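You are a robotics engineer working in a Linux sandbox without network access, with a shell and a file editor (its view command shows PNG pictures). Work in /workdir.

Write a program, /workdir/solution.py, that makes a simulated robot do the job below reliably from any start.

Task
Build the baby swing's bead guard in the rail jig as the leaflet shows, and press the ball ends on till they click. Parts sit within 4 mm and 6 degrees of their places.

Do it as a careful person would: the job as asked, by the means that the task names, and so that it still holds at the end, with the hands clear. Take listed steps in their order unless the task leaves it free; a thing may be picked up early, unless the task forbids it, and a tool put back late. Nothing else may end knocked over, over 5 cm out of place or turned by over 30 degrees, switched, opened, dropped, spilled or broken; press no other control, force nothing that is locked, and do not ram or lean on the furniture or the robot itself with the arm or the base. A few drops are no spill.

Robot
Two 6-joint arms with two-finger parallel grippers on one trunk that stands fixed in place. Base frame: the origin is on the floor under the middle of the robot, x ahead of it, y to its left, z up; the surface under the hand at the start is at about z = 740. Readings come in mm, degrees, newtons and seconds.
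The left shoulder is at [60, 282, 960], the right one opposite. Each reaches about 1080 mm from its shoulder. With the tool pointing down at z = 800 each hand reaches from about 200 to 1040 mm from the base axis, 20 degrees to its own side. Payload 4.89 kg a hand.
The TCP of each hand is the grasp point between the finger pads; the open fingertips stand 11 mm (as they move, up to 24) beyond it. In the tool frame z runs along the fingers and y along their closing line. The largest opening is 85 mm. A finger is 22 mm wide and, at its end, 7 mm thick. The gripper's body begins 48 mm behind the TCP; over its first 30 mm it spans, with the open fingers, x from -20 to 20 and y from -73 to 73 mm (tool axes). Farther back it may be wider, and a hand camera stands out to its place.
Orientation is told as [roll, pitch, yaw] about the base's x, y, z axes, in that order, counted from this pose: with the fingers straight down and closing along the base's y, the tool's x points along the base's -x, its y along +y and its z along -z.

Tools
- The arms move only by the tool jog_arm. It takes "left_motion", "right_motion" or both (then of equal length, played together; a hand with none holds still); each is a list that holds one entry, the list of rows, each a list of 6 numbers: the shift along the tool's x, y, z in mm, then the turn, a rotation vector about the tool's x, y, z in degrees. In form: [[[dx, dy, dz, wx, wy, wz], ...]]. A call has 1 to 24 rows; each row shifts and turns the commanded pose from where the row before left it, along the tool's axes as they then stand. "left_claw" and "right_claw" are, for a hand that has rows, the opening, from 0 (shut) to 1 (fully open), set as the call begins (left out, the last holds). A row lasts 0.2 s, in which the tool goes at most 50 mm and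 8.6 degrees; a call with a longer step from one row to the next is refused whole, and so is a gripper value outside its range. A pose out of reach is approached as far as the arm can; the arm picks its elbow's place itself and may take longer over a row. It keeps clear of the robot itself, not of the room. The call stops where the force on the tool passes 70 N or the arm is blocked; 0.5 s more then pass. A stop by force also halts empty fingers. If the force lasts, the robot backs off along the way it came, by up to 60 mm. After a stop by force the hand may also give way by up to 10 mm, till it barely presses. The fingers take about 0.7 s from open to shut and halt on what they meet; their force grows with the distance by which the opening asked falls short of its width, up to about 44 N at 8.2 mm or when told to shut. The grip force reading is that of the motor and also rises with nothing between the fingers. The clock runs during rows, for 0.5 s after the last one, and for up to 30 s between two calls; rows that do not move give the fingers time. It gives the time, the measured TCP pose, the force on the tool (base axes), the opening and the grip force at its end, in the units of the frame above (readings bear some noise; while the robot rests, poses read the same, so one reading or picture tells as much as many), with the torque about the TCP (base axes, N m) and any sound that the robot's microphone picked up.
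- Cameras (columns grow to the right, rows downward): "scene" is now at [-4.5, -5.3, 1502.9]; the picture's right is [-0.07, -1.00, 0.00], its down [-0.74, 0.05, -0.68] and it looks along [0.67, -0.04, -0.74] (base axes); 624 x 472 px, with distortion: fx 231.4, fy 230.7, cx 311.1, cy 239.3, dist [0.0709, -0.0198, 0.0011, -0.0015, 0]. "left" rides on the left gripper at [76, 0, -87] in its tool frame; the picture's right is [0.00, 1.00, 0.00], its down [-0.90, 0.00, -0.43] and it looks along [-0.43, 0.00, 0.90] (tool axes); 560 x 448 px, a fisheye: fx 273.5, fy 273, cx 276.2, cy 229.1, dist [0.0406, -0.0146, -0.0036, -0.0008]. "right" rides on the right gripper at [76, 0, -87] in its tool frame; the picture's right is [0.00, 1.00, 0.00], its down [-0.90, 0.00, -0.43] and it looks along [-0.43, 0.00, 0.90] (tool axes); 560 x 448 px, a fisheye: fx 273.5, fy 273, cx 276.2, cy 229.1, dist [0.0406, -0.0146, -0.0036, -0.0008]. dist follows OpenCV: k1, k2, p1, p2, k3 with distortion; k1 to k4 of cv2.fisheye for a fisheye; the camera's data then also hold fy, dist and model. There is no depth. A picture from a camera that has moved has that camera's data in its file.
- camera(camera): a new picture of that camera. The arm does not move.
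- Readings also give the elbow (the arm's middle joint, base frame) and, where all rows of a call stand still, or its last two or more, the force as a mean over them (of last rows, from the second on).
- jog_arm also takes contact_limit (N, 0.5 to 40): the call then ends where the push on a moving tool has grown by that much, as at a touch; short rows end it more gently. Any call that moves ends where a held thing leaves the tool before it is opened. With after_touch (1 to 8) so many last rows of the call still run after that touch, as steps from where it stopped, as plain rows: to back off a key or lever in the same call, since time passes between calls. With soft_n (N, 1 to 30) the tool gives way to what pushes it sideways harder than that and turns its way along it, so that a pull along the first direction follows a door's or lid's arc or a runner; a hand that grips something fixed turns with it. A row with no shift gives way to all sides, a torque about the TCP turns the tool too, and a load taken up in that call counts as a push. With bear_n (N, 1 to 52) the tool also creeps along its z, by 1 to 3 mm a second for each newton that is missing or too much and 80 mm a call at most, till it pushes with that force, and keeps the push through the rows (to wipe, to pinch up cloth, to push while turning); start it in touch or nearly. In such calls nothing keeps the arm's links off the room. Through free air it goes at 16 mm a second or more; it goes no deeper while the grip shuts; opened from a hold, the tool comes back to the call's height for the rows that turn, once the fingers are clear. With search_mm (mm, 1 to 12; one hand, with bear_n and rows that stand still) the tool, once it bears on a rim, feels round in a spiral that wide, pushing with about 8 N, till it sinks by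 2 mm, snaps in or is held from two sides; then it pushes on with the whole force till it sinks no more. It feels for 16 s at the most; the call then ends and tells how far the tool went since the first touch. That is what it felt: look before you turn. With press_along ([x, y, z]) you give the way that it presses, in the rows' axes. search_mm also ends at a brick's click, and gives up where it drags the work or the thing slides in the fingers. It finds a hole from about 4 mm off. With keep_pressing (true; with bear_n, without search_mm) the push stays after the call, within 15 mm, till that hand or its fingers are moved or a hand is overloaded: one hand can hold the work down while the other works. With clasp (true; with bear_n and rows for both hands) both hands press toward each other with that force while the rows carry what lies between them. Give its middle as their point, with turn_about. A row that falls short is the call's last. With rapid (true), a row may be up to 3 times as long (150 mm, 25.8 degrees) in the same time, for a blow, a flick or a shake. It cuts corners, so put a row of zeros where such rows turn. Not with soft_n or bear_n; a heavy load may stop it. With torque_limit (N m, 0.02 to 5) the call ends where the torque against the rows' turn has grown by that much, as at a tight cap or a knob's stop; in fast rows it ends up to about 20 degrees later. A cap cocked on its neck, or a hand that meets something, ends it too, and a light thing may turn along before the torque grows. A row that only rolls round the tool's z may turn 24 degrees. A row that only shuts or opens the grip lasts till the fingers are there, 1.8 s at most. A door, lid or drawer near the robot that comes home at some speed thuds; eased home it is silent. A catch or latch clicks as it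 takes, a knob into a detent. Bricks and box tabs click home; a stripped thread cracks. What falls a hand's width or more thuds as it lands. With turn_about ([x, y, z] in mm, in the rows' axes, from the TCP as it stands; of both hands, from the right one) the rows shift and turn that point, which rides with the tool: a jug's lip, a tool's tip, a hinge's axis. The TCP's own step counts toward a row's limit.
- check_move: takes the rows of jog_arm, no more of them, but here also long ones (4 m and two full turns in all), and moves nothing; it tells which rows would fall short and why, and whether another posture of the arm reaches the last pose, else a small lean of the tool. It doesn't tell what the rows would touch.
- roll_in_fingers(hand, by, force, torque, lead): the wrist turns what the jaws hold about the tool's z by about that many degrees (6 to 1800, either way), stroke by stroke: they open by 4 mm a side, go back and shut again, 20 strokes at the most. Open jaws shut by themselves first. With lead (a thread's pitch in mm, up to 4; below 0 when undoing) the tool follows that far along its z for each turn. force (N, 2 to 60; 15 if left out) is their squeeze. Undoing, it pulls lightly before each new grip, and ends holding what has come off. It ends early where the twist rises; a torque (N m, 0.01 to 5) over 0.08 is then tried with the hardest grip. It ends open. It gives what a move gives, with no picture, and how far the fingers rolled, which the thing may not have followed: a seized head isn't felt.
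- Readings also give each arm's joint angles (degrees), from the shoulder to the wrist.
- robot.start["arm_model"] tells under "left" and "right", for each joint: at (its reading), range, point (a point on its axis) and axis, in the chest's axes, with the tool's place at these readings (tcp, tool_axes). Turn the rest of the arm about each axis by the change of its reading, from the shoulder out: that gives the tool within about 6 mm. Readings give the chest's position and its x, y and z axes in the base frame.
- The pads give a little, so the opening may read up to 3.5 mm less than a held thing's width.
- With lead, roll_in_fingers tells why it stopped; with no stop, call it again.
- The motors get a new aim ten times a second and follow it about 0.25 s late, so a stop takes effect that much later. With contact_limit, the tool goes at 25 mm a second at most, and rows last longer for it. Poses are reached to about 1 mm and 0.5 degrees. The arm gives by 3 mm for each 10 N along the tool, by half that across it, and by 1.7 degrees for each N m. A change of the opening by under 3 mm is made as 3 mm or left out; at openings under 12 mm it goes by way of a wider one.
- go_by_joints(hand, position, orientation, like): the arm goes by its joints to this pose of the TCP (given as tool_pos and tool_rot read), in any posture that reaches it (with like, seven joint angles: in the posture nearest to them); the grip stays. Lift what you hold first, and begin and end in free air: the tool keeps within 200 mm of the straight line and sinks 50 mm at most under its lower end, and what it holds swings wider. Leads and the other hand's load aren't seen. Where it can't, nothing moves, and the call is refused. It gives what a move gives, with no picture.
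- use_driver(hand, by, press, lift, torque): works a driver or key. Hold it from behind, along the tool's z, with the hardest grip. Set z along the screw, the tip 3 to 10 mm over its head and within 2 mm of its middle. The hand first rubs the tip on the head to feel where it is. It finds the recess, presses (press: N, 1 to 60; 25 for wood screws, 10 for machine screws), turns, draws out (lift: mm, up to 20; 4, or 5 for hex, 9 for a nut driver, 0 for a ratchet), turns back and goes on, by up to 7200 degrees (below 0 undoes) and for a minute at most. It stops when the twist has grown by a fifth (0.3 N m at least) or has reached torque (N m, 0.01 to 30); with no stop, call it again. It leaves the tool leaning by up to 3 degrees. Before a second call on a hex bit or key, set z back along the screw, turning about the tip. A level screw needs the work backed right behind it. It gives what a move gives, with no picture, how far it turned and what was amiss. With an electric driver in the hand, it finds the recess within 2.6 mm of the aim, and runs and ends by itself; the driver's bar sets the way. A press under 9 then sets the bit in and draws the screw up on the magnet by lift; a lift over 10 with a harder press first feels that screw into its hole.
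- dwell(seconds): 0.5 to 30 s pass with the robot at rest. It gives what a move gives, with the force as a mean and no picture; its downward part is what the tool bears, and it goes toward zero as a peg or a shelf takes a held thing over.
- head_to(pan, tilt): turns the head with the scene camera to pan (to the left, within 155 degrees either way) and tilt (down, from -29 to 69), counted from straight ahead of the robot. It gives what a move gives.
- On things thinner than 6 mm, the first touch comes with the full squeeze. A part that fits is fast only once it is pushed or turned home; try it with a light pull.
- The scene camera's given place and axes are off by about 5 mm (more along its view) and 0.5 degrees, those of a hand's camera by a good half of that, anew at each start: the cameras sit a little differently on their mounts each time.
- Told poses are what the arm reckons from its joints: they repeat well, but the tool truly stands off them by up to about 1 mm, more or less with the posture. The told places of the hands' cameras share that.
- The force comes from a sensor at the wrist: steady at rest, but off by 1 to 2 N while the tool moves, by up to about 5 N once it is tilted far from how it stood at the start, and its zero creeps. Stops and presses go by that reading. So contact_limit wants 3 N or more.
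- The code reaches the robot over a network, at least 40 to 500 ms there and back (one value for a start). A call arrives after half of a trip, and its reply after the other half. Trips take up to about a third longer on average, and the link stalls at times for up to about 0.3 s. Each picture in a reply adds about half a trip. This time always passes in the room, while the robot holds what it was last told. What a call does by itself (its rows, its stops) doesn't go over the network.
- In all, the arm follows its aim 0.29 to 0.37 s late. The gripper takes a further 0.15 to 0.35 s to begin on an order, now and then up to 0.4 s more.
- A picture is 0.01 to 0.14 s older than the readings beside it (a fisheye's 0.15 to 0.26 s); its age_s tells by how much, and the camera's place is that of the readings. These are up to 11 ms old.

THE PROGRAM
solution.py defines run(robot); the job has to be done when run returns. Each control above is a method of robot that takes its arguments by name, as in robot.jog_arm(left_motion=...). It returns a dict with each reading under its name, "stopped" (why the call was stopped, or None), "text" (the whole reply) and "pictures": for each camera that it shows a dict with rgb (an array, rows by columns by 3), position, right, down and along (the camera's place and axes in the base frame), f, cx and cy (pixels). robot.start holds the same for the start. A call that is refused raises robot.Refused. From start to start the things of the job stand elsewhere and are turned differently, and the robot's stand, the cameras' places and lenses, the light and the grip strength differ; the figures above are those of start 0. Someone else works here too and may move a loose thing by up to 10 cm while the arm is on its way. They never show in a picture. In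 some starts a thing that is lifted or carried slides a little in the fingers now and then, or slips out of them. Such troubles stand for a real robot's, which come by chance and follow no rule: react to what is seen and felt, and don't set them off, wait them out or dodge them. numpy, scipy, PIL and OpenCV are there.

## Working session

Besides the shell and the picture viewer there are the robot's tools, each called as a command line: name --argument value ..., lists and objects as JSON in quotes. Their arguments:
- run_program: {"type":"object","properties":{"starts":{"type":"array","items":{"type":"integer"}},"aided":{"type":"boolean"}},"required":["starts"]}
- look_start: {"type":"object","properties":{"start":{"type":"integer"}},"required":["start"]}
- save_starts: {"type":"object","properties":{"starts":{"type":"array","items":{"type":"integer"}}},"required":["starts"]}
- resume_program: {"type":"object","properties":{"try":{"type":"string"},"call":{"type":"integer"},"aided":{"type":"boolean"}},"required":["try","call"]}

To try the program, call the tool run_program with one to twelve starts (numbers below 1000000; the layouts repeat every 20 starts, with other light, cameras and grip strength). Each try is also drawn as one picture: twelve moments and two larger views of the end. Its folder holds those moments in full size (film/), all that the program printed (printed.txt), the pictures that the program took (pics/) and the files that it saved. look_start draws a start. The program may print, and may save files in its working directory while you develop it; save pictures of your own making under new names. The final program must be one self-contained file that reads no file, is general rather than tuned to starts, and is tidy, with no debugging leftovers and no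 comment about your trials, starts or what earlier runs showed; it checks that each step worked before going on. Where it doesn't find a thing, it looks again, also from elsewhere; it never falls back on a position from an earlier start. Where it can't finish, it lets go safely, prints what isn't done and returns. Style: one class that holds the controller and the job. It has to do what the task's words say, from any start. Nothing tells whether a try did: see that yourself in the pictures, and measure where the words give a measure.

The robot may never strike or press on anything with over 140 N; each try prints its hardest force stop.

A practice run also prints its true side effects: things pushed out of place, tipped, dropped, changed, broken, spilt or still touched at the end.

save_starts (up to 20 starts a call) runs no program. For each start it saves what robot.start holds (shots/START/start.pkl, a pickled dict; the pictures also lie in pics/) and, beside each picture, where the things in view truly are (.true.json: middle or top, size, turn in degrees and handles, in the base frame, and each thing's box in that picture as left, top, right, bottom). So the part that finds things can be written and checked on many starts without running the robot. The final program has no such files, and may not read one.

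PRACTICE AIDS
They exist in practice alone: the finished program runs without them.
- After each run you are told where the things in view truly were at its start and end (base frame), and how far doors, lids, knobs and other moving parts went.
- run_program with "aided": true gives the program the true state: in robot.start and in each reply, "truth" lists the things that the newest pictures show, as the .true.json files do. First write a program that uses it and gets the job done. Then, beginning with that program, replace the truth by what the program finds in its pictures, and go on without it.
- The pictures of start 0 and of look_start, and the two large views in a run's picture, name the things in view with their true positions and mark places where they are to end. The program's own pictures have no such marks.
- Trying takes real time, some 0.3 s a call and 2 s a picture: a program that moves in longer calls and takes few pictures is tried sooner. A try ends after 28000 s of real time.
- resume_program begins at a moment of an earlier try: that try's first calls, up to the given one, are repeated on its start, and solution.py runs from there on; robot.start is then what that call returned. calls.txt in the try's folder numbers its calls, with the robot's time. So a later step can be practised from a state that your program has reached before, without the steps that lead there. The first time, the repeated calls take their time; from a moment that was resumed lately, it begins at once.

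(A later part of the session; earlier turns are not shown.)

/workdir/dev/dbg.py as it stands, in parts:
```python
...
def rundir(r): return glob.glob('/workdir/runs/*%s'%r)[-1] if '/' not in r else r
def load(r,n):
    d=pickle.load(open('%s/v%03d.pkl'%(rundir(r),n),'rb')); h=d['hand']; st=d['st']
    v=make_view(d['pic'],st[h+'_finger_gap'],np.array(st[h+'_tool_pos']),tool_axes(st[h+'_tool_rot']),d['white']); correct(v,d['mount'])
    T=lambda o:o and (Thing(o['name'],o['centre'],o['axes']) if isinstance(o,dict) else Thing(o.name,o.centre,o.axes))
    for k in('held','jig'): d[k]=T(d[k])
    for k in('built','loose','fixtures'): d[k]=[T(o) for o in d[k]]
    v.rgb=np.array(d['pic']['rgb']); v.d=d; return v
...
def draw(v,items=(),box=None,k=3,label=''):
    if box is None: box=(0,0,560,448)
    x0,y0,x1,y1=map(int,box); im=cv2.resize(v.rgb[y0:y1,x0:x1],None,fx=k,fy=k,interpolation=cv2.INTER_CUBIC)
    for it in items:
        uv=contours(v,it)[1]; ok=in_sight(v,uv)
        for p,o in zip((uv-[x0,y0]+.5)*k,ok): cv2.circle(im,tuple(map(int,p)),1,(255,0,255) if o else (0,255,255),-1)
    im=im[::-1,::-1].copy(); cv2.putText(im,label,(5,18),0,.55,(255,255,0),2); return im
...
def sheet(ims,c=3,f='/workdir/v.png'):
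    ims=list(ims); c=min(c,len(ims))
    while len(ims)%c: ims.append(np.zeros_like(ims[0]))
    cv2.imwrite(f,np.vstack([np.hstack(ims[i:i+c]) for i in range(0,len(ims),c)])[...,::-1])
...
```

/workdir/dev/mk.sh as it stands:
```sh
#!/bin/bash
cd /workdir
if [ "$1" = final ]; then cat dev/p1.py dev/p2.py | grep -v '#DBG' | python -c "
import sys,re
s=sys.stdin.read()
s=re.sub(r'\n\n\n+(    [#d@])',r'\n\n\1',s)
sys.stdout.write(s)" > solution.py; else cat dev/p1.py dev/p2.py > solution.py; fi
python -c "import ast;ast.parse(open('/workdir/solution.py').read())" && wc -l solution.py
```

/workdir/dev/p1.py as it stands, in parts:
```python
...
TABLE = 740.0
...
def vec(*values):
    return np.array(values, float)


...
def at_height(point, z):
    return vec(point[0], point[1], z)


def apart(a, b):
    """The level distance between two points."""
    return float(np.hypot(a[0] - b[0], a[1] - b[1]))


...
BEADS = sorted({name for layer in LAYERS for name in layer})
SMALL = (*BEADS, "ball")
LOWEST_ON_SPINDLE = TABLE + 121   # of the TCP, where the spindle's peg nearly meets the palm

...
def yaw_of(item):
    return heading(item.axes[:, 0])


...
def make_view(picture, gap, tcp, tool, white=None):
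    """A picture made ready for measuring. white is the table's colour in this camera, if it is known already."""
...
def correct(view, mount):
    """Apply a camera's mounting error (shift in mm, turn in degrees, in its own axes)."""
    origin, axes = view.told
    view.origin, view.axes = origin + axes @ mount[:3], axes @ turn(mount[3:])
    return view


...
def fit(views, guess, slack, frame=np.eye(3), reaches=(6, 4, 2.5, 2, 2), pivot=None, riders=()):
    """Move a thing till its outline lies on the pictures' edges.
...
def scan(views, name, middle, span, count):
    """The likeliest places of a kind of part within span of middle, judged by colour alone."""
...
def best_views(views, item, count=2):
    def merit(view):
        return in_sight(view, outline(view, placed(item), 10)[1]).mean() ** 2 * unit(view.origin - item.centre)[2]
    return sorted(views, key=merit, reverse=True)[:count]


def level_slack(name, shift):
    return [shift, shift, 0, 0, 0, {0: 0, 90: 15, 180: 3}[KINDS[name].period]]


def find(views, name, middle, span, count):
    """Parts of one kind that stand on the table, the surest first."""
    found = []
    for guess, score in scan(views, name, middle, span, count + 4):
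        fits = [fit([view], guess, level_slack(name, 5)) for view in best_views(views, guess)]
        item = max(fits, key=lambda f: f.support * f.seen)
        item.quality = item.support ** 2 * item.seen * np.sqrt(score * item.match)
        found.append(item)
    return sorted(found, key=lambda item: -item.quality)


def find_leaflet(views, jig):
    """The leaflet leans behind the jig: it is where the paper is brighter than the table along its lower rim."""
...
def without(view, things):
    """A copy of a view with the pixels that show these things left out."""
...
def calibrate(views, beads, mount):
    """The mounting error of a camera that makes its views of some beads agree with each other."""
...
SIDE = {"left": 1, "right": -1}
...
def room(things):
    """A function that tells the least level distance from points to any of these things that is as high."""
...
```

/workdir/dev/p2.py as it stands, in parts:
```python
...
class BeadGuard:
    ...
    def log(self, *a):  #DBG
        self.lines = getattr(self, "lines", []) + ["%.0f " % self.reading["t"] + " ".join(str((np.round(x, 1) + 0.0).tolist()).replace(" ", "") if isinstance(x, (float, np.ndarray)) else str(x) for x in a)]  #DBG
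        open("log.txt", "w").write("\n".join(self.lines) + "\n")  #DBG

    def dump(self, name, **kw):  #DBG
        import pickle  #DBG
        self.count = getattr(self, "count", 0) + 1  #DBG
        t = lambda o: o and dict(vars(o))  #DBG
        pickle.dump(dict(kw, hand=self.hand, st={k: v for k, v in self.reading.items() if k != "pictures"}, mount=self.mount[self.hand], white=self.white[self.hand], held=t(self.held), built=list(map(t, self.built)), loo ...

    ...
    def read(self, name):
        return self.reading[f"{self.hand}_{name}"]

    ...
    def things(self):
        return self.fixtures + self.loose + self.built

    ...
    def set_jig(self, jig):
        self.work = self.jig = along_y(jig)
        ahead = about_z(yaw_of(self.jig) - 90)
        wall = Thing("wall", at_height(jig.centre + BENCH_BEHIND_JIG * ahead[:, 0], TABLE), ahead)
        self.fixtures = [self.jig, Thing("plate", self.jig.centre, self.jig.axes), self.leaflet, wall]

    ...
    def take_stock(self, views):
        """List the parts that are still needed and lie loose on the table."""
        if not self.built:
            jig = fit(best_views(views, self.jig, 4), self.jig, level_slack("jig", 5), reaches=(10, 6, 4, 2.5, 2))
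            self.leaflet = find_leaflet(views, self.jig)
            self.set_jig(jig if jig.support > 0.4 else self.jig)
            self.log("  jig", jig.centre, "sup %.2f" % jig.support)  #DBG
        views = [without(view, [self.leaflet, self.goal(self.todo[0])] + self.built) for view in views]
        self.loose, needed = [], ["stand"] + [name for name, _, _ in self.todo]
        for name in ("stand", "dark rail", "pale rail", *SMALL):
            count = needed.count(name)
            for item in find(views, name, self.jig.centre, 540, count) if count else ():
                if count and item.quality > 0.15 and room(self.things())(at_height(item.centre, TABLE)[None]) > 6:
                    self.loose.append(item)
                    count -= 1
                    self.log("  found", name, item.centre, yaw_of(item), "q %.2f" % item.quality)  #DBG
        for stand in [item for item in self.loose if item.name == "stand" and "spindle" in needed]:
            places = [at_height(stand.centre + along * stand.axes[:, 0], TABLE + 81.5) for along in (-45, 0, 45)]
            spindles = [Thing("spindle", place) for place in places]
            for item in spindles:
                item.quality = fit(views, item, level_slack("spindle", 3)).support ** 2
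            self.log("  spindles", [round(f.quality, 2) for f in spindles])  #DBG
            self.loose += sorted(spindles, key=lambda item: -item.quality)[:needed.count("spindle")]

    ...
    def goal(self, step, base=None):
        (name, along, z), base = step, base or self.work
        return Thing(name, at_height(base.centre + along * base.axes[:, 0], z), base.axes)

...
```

View /workdir/v.png

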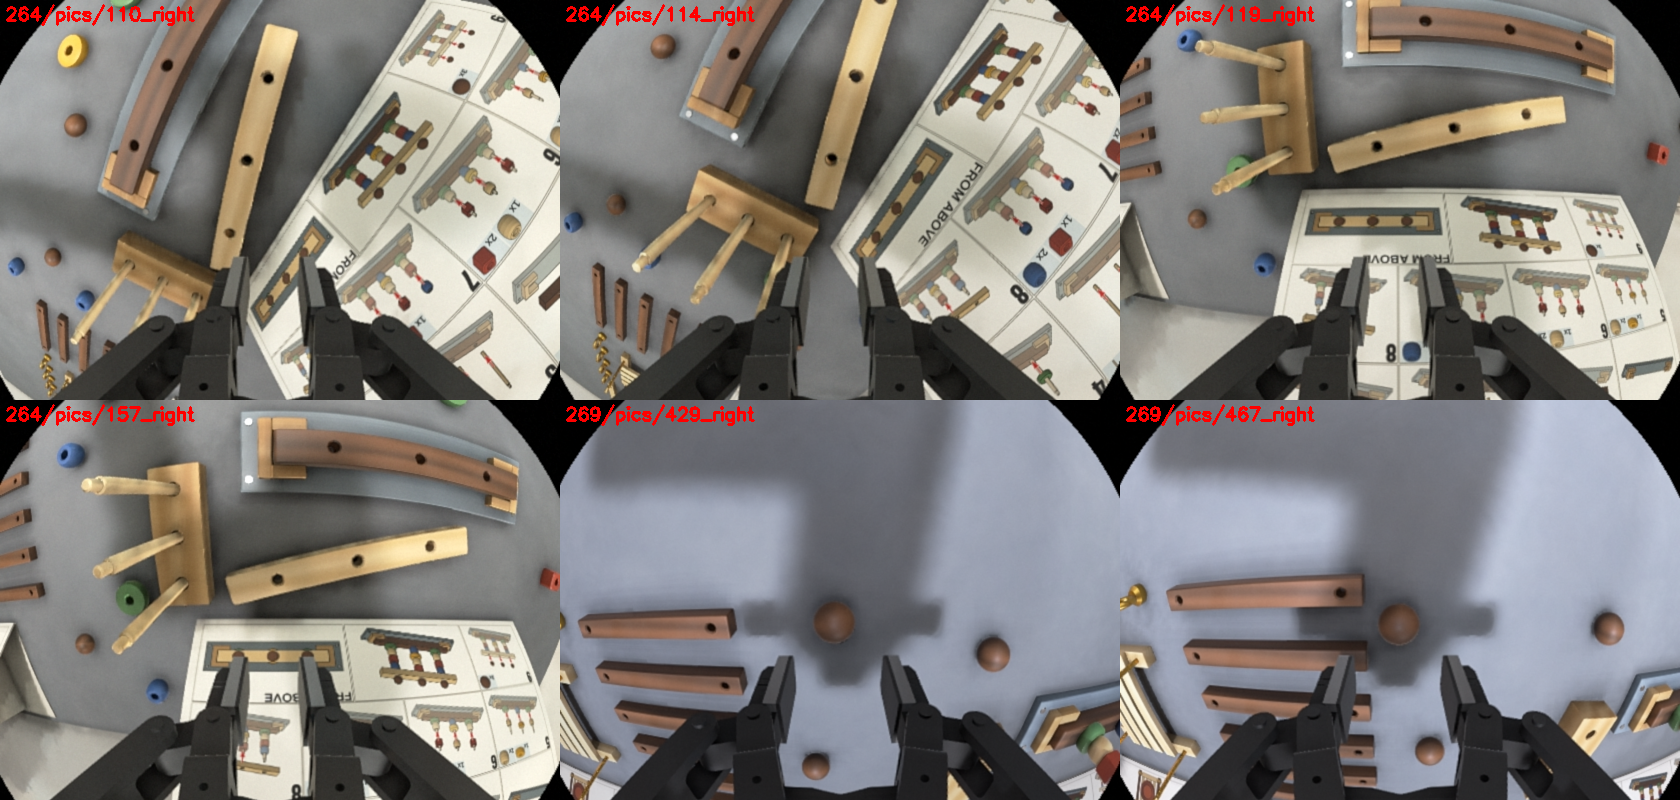

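```bash
cd /workdir; cat runs/033_start264/pics/008_right.json; cat dev/t16.py | head -40; cat dev/dbg.py
```

```text
{"position": [452.2, -80.5, 1137.1], "right": [-0.0023, 1.0, 0.0024], "down": [0.9029, 0.001, 0.4298], "along": [0.4298, 0.0032, -0.9029], "f": 273.5, "cx": 276.2, "cy": 229.1, "fy": 273.0, "dist": [0.0406, -0.0146, -0.0036, -0.0008], "model": "fisheye", "age_s": 0.217}from dbg import *
import re,time
# replays the travels of a run that start at a view and compares old and new ways
for r in sys.argv[1:]:
    L=open(rundir(r)+'/log.txt').read().split('\n'); last=None; T=0; cnt=0
    for i,l in enumerate(L):
        if ' view ' in l: last=int(l.split()[-1]); fresh=True
        m=re.search(r'travel (\d) z (\S+) cost (\S+) \[(.*)\]',l)
        if m and last and fresh:
            fresh=False
            v=load(r,last); b=guard(v)
            if not b.jig: continue
            goal=vec(*map(float,m.group(4).split(','))); start=b.pose()
            if 'hold [' in L[i-1] and b.held.name!='spindle': start[2]+=45
            elif b.held and b.held.name!='spindle' or 'lowered' in L[i-1] or any('STEP' in x for x in L[i-1:i]) and '500.0' not in m.group(4) and 0: continue
            tool=gripper_points(round(b.read('finger_gap')))
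            if b.held: tool=np.vstack([tool,hull_points(b.held)])
            hub=(start+goal)/2; hub[0]=min(hub[0],b.jig.centre[0]-150)
            t=time.time(); w=plan_way(b.hand,start,goal,tool,room(b.things()),hub); T=max(T,time.time()-t); cnt+=1
            if plan_way.cost>150 or len(w)>3 and m.group(1)=='3' or float(m.group(3))>150: print(r[-3:],last,b.held and b.held.name,'old',m.group(1),m.group(2),m.group(3),'new %.0f'%plan_way.cost,start.round().tolist(),[p[:3].round().tolist() for p in w])
    print(r,cnt,'max time %.2f'%T)
import sys,pickle,glob; sys.path.insert(0,'/workdir')
from solution import *
def rundir(r): return glob.glob('/workdir/runs/*%s'%r)[-1] if '/' not in r else r
def load(r,n):
    d=pickle.load(open('%s/v%03d.pkl'%(rundir(r),n),'rb')); h=d['hand']; st=d['st']
    v=make_view(d['pic'],st[h+'_finger_gap'],np.array(st[h+'_tool_pos']),tool_axes(st[h+'_tool_rot']),d['white']); correct(v,d['mount'])
    T=lambda o:o and (Thing(o['name'],o['centre'],o['axes']) if isinstance(o,dict) else Thing(o.name,o.centre,o.axes))
    for k in('held','jig'): d[k]=T(d[k])
    for k in('built','loose','fixtures'): d[k]=[T(o) for o in d[k]]
    v.rgb=np.array(d['pic']['rgb']); v.d=d; return v
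def held(v):
    h=v.d['held']; return Thing(h.name,v.tcp+v.tool@h.centre,v.tool@h.axes)
def draw(v,items=(),box=None,k=3,label=''):
    if box is None: box=(0,0,560,448)
    x0,y0,x1,y1=map(int,box); im=cv2.resize(v.rgb[y0:y1,x0:x1],None,fx=k,fy=k,interpolation=cv2.INTER_CUBIC)
    for it in items:
        uv=contours(v,it)[1]; ok=in_sight(v,uv)
        for p,o in zip((uv-[x0,y0]+.5)*k,ok): cv2.circle(im,tuple(map(int,p)),1,(255,0,255) if o else (0,255,255),-1)
    im=im[::-1,::-1].copy(); cv2.putText(im,label,(5,18),0,.55,(255,255,0),2); return im
def around(v,it,r=70):
    c=np.clip(project(v,it.centre),[r,r],[560-r,448-r]); return (c[0]-r,c[1]-r,int(c[0]-r)+2*r,int(c[1]-r)+2*r)
def sheet(ims,c=3,f='/workdir/v.png'):
    ims=list(ims); c=min(c,len(ims))
    while len(ims)%c: ims.append(np.zeros_like(ims[0]))
    cv2.imwrite(f,np.vstack([np.hstack(ims[i:i+c]) for i in range(0,len(ims),c)])[...,::-1])
def guard(v):
    d=v.d; b=BeadGuard(SimpleNamespace(start=d['st'])); b.hand=d['hand']; b.log=lambda *a:None
    for k in('held','jig','built','loose','fixtures'): setattr(b,k,d[k])
    b.work=b.jig; b.leaflet=b.fixtures[2] if b.fixtures else None; b.todo=b.todo[len(b.built):]; return b
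def nviews(r): return len(glob.glob(rundir(r)+'/v*.pkl'))
if __name__=='__main__':
    sheet([draw(load(sys.argv[1],int(n)),k=1,label=n) for n in sys.argv[2:]])
```

```bash
cd /workdir; cat > dev/pv.py <<'EOF'
from dbg import *
import json
CAM=np.stack([[0,1,0],[-0.9029,0,-0.4298],[-0.4298,0,0.9029]],1)
def pics(d): return [f[:-4] for f in sorted(glob.glob(d+'/pics/*.png'),key=lambda f:int(f.split('/')[-1].split('_')[0])) if not f.split('/')[-1].startswith('000')]
def pload(f,gap=85,white=None):
    j=json.load(open(f+'.json')); j['rgb']=cv2.imread(f+'.png')[...,::-1].copy()
    A=np.stack([j[k] for k in('right','down','along')],1); tool=A@CAM.T; tcp=np.array(j['position'])-tool@vec(76,0,-87)
    v=make_view(j,gap,tcp,tool,white); v.rgb=j['rgb']; v.hand=f.split('_')[-1]; v.name=f.split('/')[-1]; return v
def first_views(d):
    """jig views, overview views per hand, close views per hand"""
    out=[];white={}
    for f in pics(d)[:26]:
        h=f.split('_')[-1]; v=pload(f,85,white.get(h)); white[h]=v.white; out.append(v)
    return out
def prepared(d):
    V=first_views(d); n=next(i for i,v in enumerate(V) if v.hand=='left')
    jv,over=V[:n-4],{'right':V[n-4:n],'left':V[n:n+4]}
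    close={'left':[],'right':[]}
    for v in V[n+4:n+16]:
        if v.tcp[2]<930: close[v.hand].append(v)
    b=BeadGuard(SimpleNamespace(start={'t':0})); b.log=lambda *a:None
    j=find(jv,'jig',(650,0),400,1)[0]; b.leaflet=find_leaflet(jv,j); b.set_jig(j)
    b.take_stock(sum(over.values(),[])); b.first=list(b.loose)
    beads=[i for i in b.loose if i.name in BEADS]
    for h in over:
        m=calibrate(over[h]+close[h],beads,b.mount[h])
        if m is not None: b.mount[h]=m
    views=[correct(v,b.mount[h]) for h in SIDE for v in over[h]]
    b.take_stock(views); return b,views
EOF
cat > dev/t19.py <<'EOF'
from pv import *
b,views=prepared(rundir(sys.argv[1]))
print([ (i.name,i.centre.round().tolist(),round(i.quality,2)) for i in b.first if i.name in('stand','spindle','pale rail')])
print([ (i.name,i.centre.round().tolist(),round(i.quality,2)) for i in b.loose if i.name in('stand','spindle','pale rail')])
vs=[without(view,[b.leaflet,b.goal(b.todo[0])]) for view in views]
for g,s in scan(vs,'stand',b.jig.centre,540,5):
    fs=[fit([v],g,level_slack('stand',5)) for v in best_views(vs,g)]
    print(g.centre.round(),round(yaw_of(g)),round(s,2),[(f.centre.round().tolist(),round(yaw_of(f)),round(f.support,2),round(f.seen,2),round(f.match,2)) for f in fs])
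sheet([draw(v,[i for i in b.loose if i.name in('stand','spindle','pale rail')],k=1,label=v.name) for v in views[4:]]+[draw(v,[i for i in b.loose if i.name in('stand','spindle','pale rail')],k=1,label=v.name) for v in views[:2]])
EOF
cd dev; python t19.py 033_start264
```

```text
[('stand', [778.0, -191.0, 754.0], np.float32(0.4)), ('pale rail', [801.0, -20.0, 750.0], np.float32(0.78)), ('spindle', [733.0, -191.0, 822.0], 0.23), ('spindle', [823.0, -190.0, 822.0], 0.18), ('spindle', [778.0, -191.0, 822.0], 0.17)]
[('stand', [778.0, -189.0, 754.0], np.float32(0.35)), ('pale rail', [802.0, -19.0, 750.0], np.float32(0.79)), ('spindle', [823.0, -189.0, 822.0], 0.43), ('spindle', [733.0, -189.0, 822.0], 0.38), ('spindle', [778.0, -189.0, 822.0], 0.33)]
[784.  42. 754.] 108 0.6 [([776.0, 37.0, 754.0], 105, 0.46, 1.0, 0.55), ([775.0, 34.0, 754.0], 104, 0.45, 1.0, 0.56)]
[817. -78. 754.] 108 0.53 [([827.0, -74.0, 754.0], 105, 0.58, 0.76, 0.72), ([817.0, -85.0, 754.0], 113, 0.1, 0.89, 0.43)]
[799. -18. 754.] 104 0.51 [([788.0, -18.0, 754.0], 104, 0.39, 1.0, 0.62), ([791.0, -20.0, 754.0], 104, 0.38, 1.0, 0.57)]
[ 778. -189.  754.] 176 0.42 [([778.0, -183.0, 754.0], -179, 0.64, 1.0, 0.7), ([778.0, -189.0, 754.0], -180, 0.79, 1.0, 0.76)]
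[ 829. -147.  754.] 88 0.37 [([826.0, -140.0, 754.0], 85, 0.27, 0.97, 0.64), ([826.0, -146.0, 754.0], 83, 0.3, 0.76, 0.63)]
```

View /workdir/v.png

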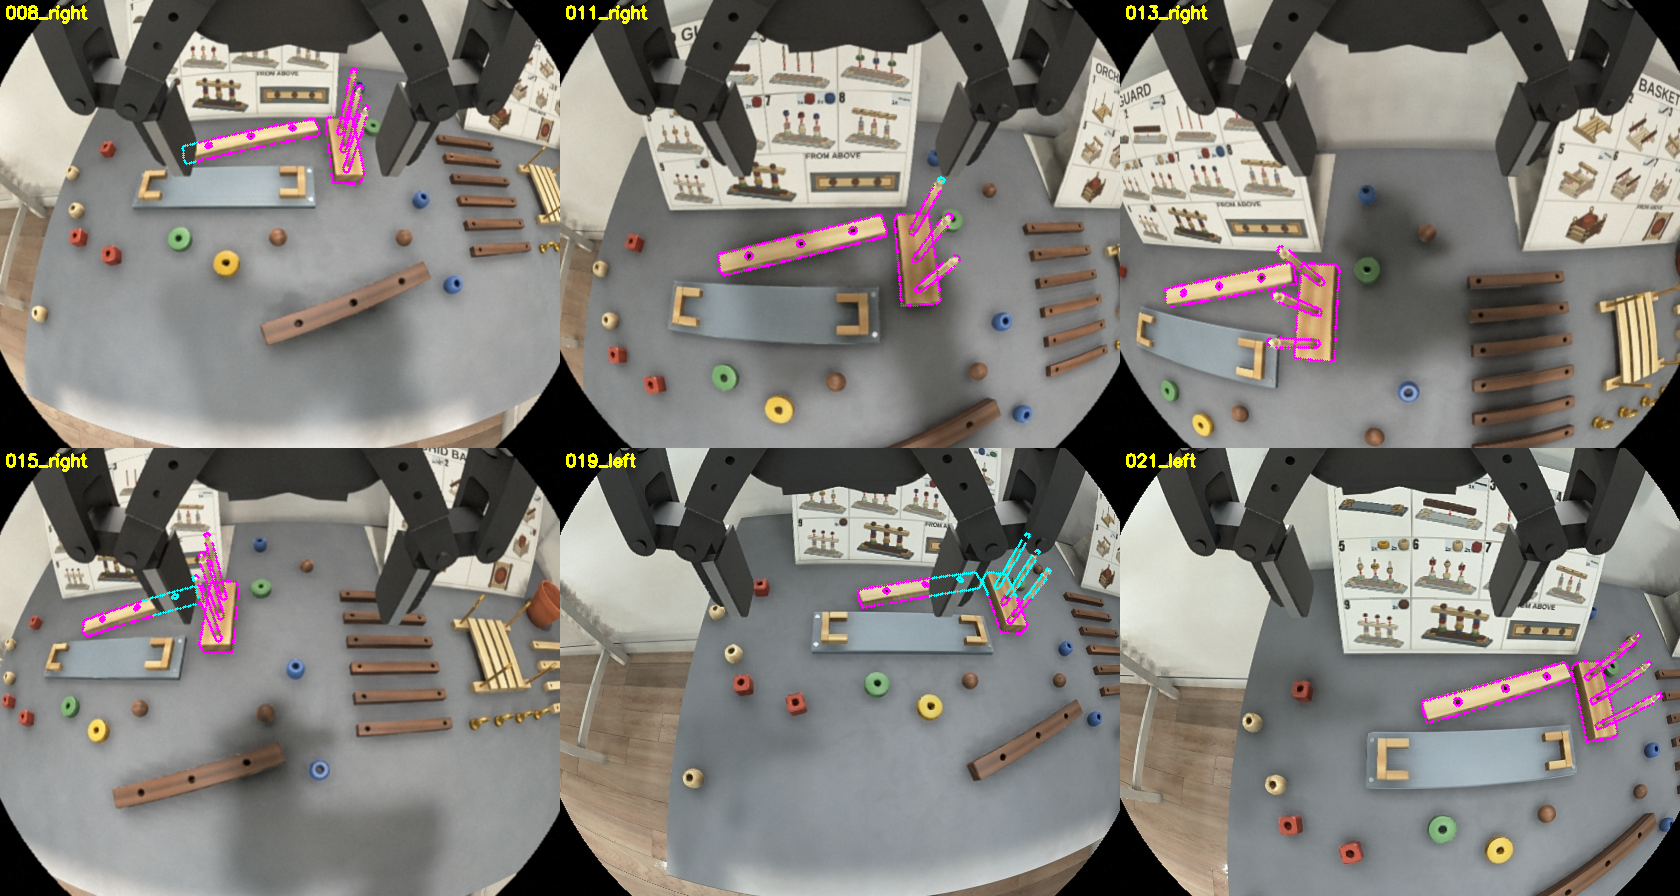

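```bash
cd /workdir/dev; cat > t20.py <<'EOF'
from pv import *
import pickle
for d in sys.argv[1:]:
    try: b,views=prepared(d)
    except Exception as e: print(d,'ERR',e); continue
    vs=[without(view,[b.leaflet,b.goal(b.todo[0])]) for view in views]
    s=d.split('/')[-1]
    for name in ('stand','pale rail','dark rail'):
        out=[]
        for r,(g,sc) in enumerate(scan(vs,name,b.jig.centre,540,12)):
            f=max([fit([v],g,level_slack(name,5)) for v in best_views(vs,g)],key=lambda f:f.support*f.seen)
            out.append((f.support**2*f.seen*np.sqrt(sc*f.match),r,f))
        out.sort(key=lambda o:-o[0]); t=out[0][2]
        false=[o for o in out if apart(o[2].centre,t.centre)>15]
        s+=' | %s q%.2f r%d false %.2f'%(name[:4],out[0][0],out[0][1],false[0][0] if false else 0)
    print(s,flush=True)
EOF
L=$(ls -d ../runs/033_start* ../runs/032_start* ../runs/022_start* ../runs/020_start*); echo $L | xargs -n 22 -P 2 python t20.py 2>&1 | sort -t t -k3
```

```text
020_start212 | stan q0.59 r0 false 0.14 | pale q0.50 r0 false 0.11 | dark q0.91 r0 false 0.09
020_start220 | stan q0.57 r0 false 0.12 | pale q0.73 r0 false 0.10 | dark q0.64 r0 false 0.14
020_start221 | stan q0.57 r0 false 0.18 | pale q0.65 r0 false 0.05 | dark q0.69 r0 false 0.09
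020_start222 | stan q0.59 r0 false 0.11 | pale q0.71 r0 false 0.05 | dark q0.88 r0 false 0.08
020_start223 | stan q0.61 r0 false 0.23 | pale q0.82 r0 false 0.03 | dark q0.64 r0 false 0.11
020_start224 | stan q0.56 r0 false 0.14 | pale q0.69 r0 false 0.24 | dark q0.88 r0 false 0.15
020_start225 | stan q0.60 r0 false 0.11 | pale q0.68 r0 false 0.12 | dark q0.87 r0 false 0.11
020_start226 | stan q0.61 r0 false 0.19 | pale q0.73 r0 false 0.05 | dark q0.49 r0 false 0.09
020_start227 | stan q0.62 r0 false 0.23 | pale q0.73 r0 false 0.05 | dark q0.74 r0 false 0.08
020_start228 | stan q0.56 r0 false 0.10 | pale q0.64 r0 false 0.12 | dark q0.62 r0 false 0.09
020_start229 | stan q0.65 r0 false 0.11 | pale q0.70 r0 false 0.05 | dark q0.76 r0 false 0.10
020_start230 | stan q0.52 r2 false 0.25 | pale q0.66 r0 false 0.06 | dark q0.86 r0 false 0.11
022_start231 | stan q0.64 r0 false 0.13 | pale q0.79 r0 false 0.18 | dark q0.83 r0 false 0.08
022_start233 | stan q0.58 r0 false 0.12 | pale q0.69 r0 false 0.12 | dark q0.84 r0 false 0.28
022_start234 | stan q0.49 r0 false 0.09 | pale q0.32 r0 false 0.04 | dark q0.75 r0 false 0.17
022_start235 | stan q0.56 r0 false 0.07 | pale q0.42 r0 false 0.04 | dark q0.67 r0 false 0.08
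022_start236 | stan q0.61 r1 false 0.26 | pale q0.73 r0 false 0.04 | dark q0.84 r0 false 0.13
022_start237 | stan q0.61 r2 false 0.15 | pale q0.82 r0 false 0.05 | dark q0.92 r0 false 0.09
022_start238 | stan q0.55 r0 false 0.12 | pale q0.65 r0 false 0.22 | dark q0.69 r0 false 0.10
032_start238 | stan q0.59 r0 false 0.12 | pale q0.67 r0 false 0.23 | dark q0.66 r0 false 0.11
032_start239 | stan q0.44 r0 false 0.09 | pale q0.53 r0 false 0.03 | dark q0.82 r0 false 0.09
022_start239 | stan q0.45 r0 false 0.08 | pale q0.56 r0 false 0.04 | dark q0.82 r0 false 0.09
022_start240 | stan q0.58 r0 false 0.10 | pale q0.54 r0 false 0.05 | dark q0.65 r0 false 0.09
032_start242 | stan q0.56 r0 false 0.11 | pale q0.59 r0 false 0.29 | dark q0.78 r0 false 0.10
022_start242 | stan q0.56 r0 false 0.11 | pale q0.64 r0 false 0.26 | dark q0.77 r0 false 0.10
032_start246 | stan q0.61 r0 false 0.14 | pale q0.74 r0 false 0.07 | dark q0.62 r0 false 0.12
022_start246 | stan q0.63 r0 false 0.12 | pale q0.74 r0 false 0.07 | dark q0.61 r0 false 0.12
022_start249 | stan q0.52 r3 false 0.14 | pale q0.79 r0 false 0.08 | dark q0.88 r0 false 0.08
032_start250 | stan q0.55 r3 false 0.23 | pale q0.80 r0 false 0.05 | dark q0.63 r0 false 0.08
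032_start251 | stan q0.58 r1 false 0.13 | pale q0.73 r0 false 0.15 | dark q0.75 r0 false 0.07
032_start252 | stan q0.61 r0 false 0.11 | pale q0.70 r0 false 0.13 | dark q0.78 r0 false 0.07
032_start253 | stan q0.55 r0 false 0.11 | pale q0.69 r0 false 0.07 | dark q0.82 r0 false 0.21
033_start260 | stan q0.57 r1 false 0.10 | pale q0.84 r0 false 0.05 | dark q0.64 r0 false 0.13
033_start261 | stan q0.56 r2 false 0.11 | pale q0.76 r0 false 0.04 | dark q0.75 r0 false 0.08
033_start262 | stan q0.54 r0 false 0.10 | pale q0.73 r0 false 0.31 | dark q0.88 r0 false 0.09
033_start263 | stan q0.65 r0 false 0.12 | pale q0.72 r0 false 0.05 | dark q0.70 r0 false 0.07
033_start264 | stan q0.35 r3 false 0.16 | pale q0.79 r0 false 0.06 | dark q0.85 r0 false 0.07
033_start265 | stan q0.59 r0 false 0.10 | pale q0.67 r0 false 0.04 | dark q0.87 r0 false 0.10
033_start266 | stan q0.60 r2 false 0.09 | pale q0.81 r0 false 0.04 | dark q0.78 r0 false 0.07
033_start267 | stan q0.50 r2 false 0.22 | pale q0.68 r0 false 0.02 | dark q0.59 r0 false 0.08
033_start268 | stan q0.63 r0 false 0.15 | pale q0.69 r0 false 0.14 | dark q0.80 r0 false 0.07
033_start269 | stan q0.63 r0 false 0.14 | pale q0.77 r0 false 0.06 | dark q0.78 r0 false 0.09
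033_start274 | stan q0.60 r0 false 0.11 | pale q0.77 r0 false 0.04 | dark q0.86 r0 false 0.17
033_start275 | stan q0.48 r2 false 0.26 | pale q0.80 r0 false 0.06 | dark q0.74 r0 false 0.08
```

```bash
cd /workdir; cp solution.py dev/sol_033_final.py; cp dev/p1.py dev/p1_033.py; cp dev/p2.py dev/p2_033.py; python - <<'EOF'
s=open('dev/p2.py').read()
old=s[s.index('        for name in ("stand", "dark rail", "pale rail", *SMALL):'):s.index('        for stand in [item for item in self.loose')]
new='''        for names in (LARGE, SMALL):
            found = [item for name in names if name in needed
                     for item in find(views, name, self.jig.centre, 540, needed.count(name)) if item.quality > 0.15]
            for item in sorted(found, key=lambda item: -item.quality):
                if item.name in needed and room(self.things())(at_height(item.centre, TABLE)[None]) > 6:
                    self.loose.append(item)
                    needed.remove(item.name)
                    self.log("  found", item.name, item.centre, yaw_of(item), "q %.2f" % item.quality)  #DBG
'''
s=s.replace(old,new); open('dev/p2.py','w').write(s)
s=open('dev/p1.py').read()
s=s.replace('SMALL = (*BEADS, "ball")\n','SMALL, LARGE = (*BEADS, "ball"), ("stand", "dark rail", "pale rail")\n').replace('scan(views, name, middle, span, count + 4)','scan(views, name, middle, span, count + 7)')
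open('dev/p1.py','w').write(s)
EOF
cat > dev/t21.py <<'EOF'
from pv import *
import pickle,time
res={}
for d in sys.argv[2:]:
    t=time.time(); b,views=prepared(d)
    res[d]=([(i.name,i.centre,i.quality) for i in b.first],[(i.name,i.centre,i.quality) for i in b.loose],time.time()-t)
pickle.dump(res,open(sys.argv[1],'wb'))
EOF
cd dev; A=$(ls -d ../runs/033_start* ../runs/032_start*); B=$(ls -d ../runs/022_start* ../runs/020_start*)
python t21.py /tmp/oldA.pkl $A & python t21.py /tmp/oldB.pkl $B; wait
./mk.sh final
python t21.py /tmp/newA.pkl $A & python t21.py /tmp/newB.pkl $B; wait
python - <<'EOF'
import pickle,numpy as np
o={**pickle.load(open('/tmp/oldA.pkl','rb')),**pickle.load(open('/tmp/oldB.pkl','rb'))}
n={**pickle.load(open('/tmp/newA.pkl','rb')),**pickle.load(open('/tmp/newB.pkl','rb'))}
for d in o:
    for k in (0,1):
        a,b=o[d][k],n[d][k]
        un=lambda a,b:[(x[0],x[1].round().tolist(),round(float(x[2]),2)) for x in a if not any(y[0]==x[0] and np.linalg.norm(x[1]-y[1])<2 for y in b)]
        if un(a,b) or un(b,a) or len(b)!=21: print(d,k,len(a),len(b),'old only',un(a,b),'new only',un(b,a))
print(np.mean([v[2] for v in o.values()]),np.mean([v[2] for v in n.values()]))
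print(sorted((round(float(x[2]),2),x[0],d[-3:]) for d in n for x in n[d][1] if x[0]!='spindle')[:12])
EOF
```

```text
1240 solution.py
../runs/022_start236 1 21 21 old only [('green disc', [656.0, 223.0, 748.0], 0.35)] new only [('green disc', [654.0, 221.0, 748.0], 0.4)]
8.889426561919125 9.622746044939214
[(0.23, 'plain barrel', '263'), (0.3, 'green disc', '252'), (0.32, 'pale rail', '234'), (0.34, 'stand', '264'), (0.37, 'green disc', '275'), (0.37, 'yellow disc', '253'), (0.39, 'green disc', '261'), (0.4, 'green disc', '236'), (0.41, 'green disc', '212'), (0.42, 'pale rail', '235'), (0.43, 'green disc', '267'), (0.45, 'stand', '239')]
```

```bash
cd /workdir; grep -H -A1 "left the tool" runs/0{1,2,3}*/log.txt | grep -v "^--" | sed 's/runs\///; s/stopped in row/row/; s/the held thing left the tool; the commanded pose is now.\{0,5\}//' | cut -c1-170 | head -50; grep -H "slipped" runs/*/printed.txt | cut -c6- | awk -F: '{print $1, $3}' | sort | uniq -c
```

```text
016_start0/log.txt:141   heard None row 2 (left hand):  [ 6.712e+02 -1.600e+01  8.157e+02 -1.000e-01 -2.000e-01  8.660e+01] [0.0, -0.4, 0.2] 0.0
016_start0/log.txt-141 SETBACK the dark rail slipped out of the fingers
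029_start239/log.txt:1093   heard thud row 4 (left hand):  [341.6,-151.5,949.4,0.2,0.0,0.1] [-0.4, 0.0, -0.5] 0.0
029_start239/log.txt-1093 SETBACK the ball slipped out of the fingers
032_start238/log.txt:114   heard None row 2 (right hand): [669.8,-21.5,815.5,0.0,-0.1,84.8] [-0.1, -0.3, -1.1] 0.0
032_start238/log.txt-114 SETBACK the dark rail slipped out of the fingers
      1 016_start0/printed.txt  the dark rail slipped out of the fingers.
      1 029_start239/printed.txt  the ball slipped out of the fingers.
      1 030_start239/printed.txt  the ball slipped in the fingers.
      1 032_start238/printed.txt  the dark rail slipped out of the fingers.
      1 033_start261/printed.txt  the dark rail slipped out of the fingers.
      1 033_start266/printed.txt  the dark rail slipped out of the fingers.
```

```bash
cd /workdir; python - <<'EOF'
import json,glob
for s in (261,266):
    print(s)
    for f in sorted(glob.glob(f'runs/033_start{s}/pics/*.json'))[22:48]:
        j=json.load(open(f)); p=j.get('position')
        print(f.split('/')[-1][:-5], [round(x) for x in p], end=' | ')
    print()
EOF
```

```text
261
070_right [429, -226, 971] | 074_right [329, -146, 1010] | 081_left [521, 80, 1035] | 084_left [432, 100, 1026] | 088_left [502, 18, 917] | 092_left [501, 19, 858] | 099_left [325, 224, 1136] | 101_left [535, 224, 1137] | 103_left [615, 454, 1137] | 106_left [365, 446, 1137] | 109_right [324, 6, 1137] | 112_right [534, 5, 1136] | 114_right [614, -225, 1136] | 116_right [364, -214, 1138] | 120_right [411, 120, 977] | 122_right [412, 32, 978] | 124_right [522, 80, 1037] | 128_right [433, 101, 1027] | 131_right [502, 19, 917] | 136_right [502, 19, 857] | 139_right [599, 5, 901] | 145_right [600, 4, 964] | 152_left [564, -54, 1015] | 157_left [563, -144, 1015] | 165_left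 [524, 160, 1004] | 170_left [523, 160, 1037] | 
266
065_right [588, -124, 971] | 069_right [488, -44, 1010] | 076_left [729, 186, 915] | 081_left [728, 185, 854] | 084_left [499, 69, 899] | 095_left [672, 79, 1037] | 099_left [591, 58, 1026] | 102_left [666, -19, 917] | 108_left [667, -19, 856] | 114_left [474, 225, 1137] | 117_left [684, 224, 1135] | 119_left [765, 454, 1136] | 121_left [515, 445, 1137] | 125_right [474, 5, 1136] | 127_right [685, 4, 1136] | 129_right [765, -225, 1136] | 131_right [514, -216, 1137] | 135_right [561, 120, 977] | 137_right [561, 29, 977] | 139_right [674, 80, 1037] | 143_right [587, 62, 1027] | 146_right [659, -19, 918] | 152_right [658, -19, 858] | 155_right [748, 3, 901] | 161_right [749, 4, 967] | 167_left [640, -57, 999] | 
```

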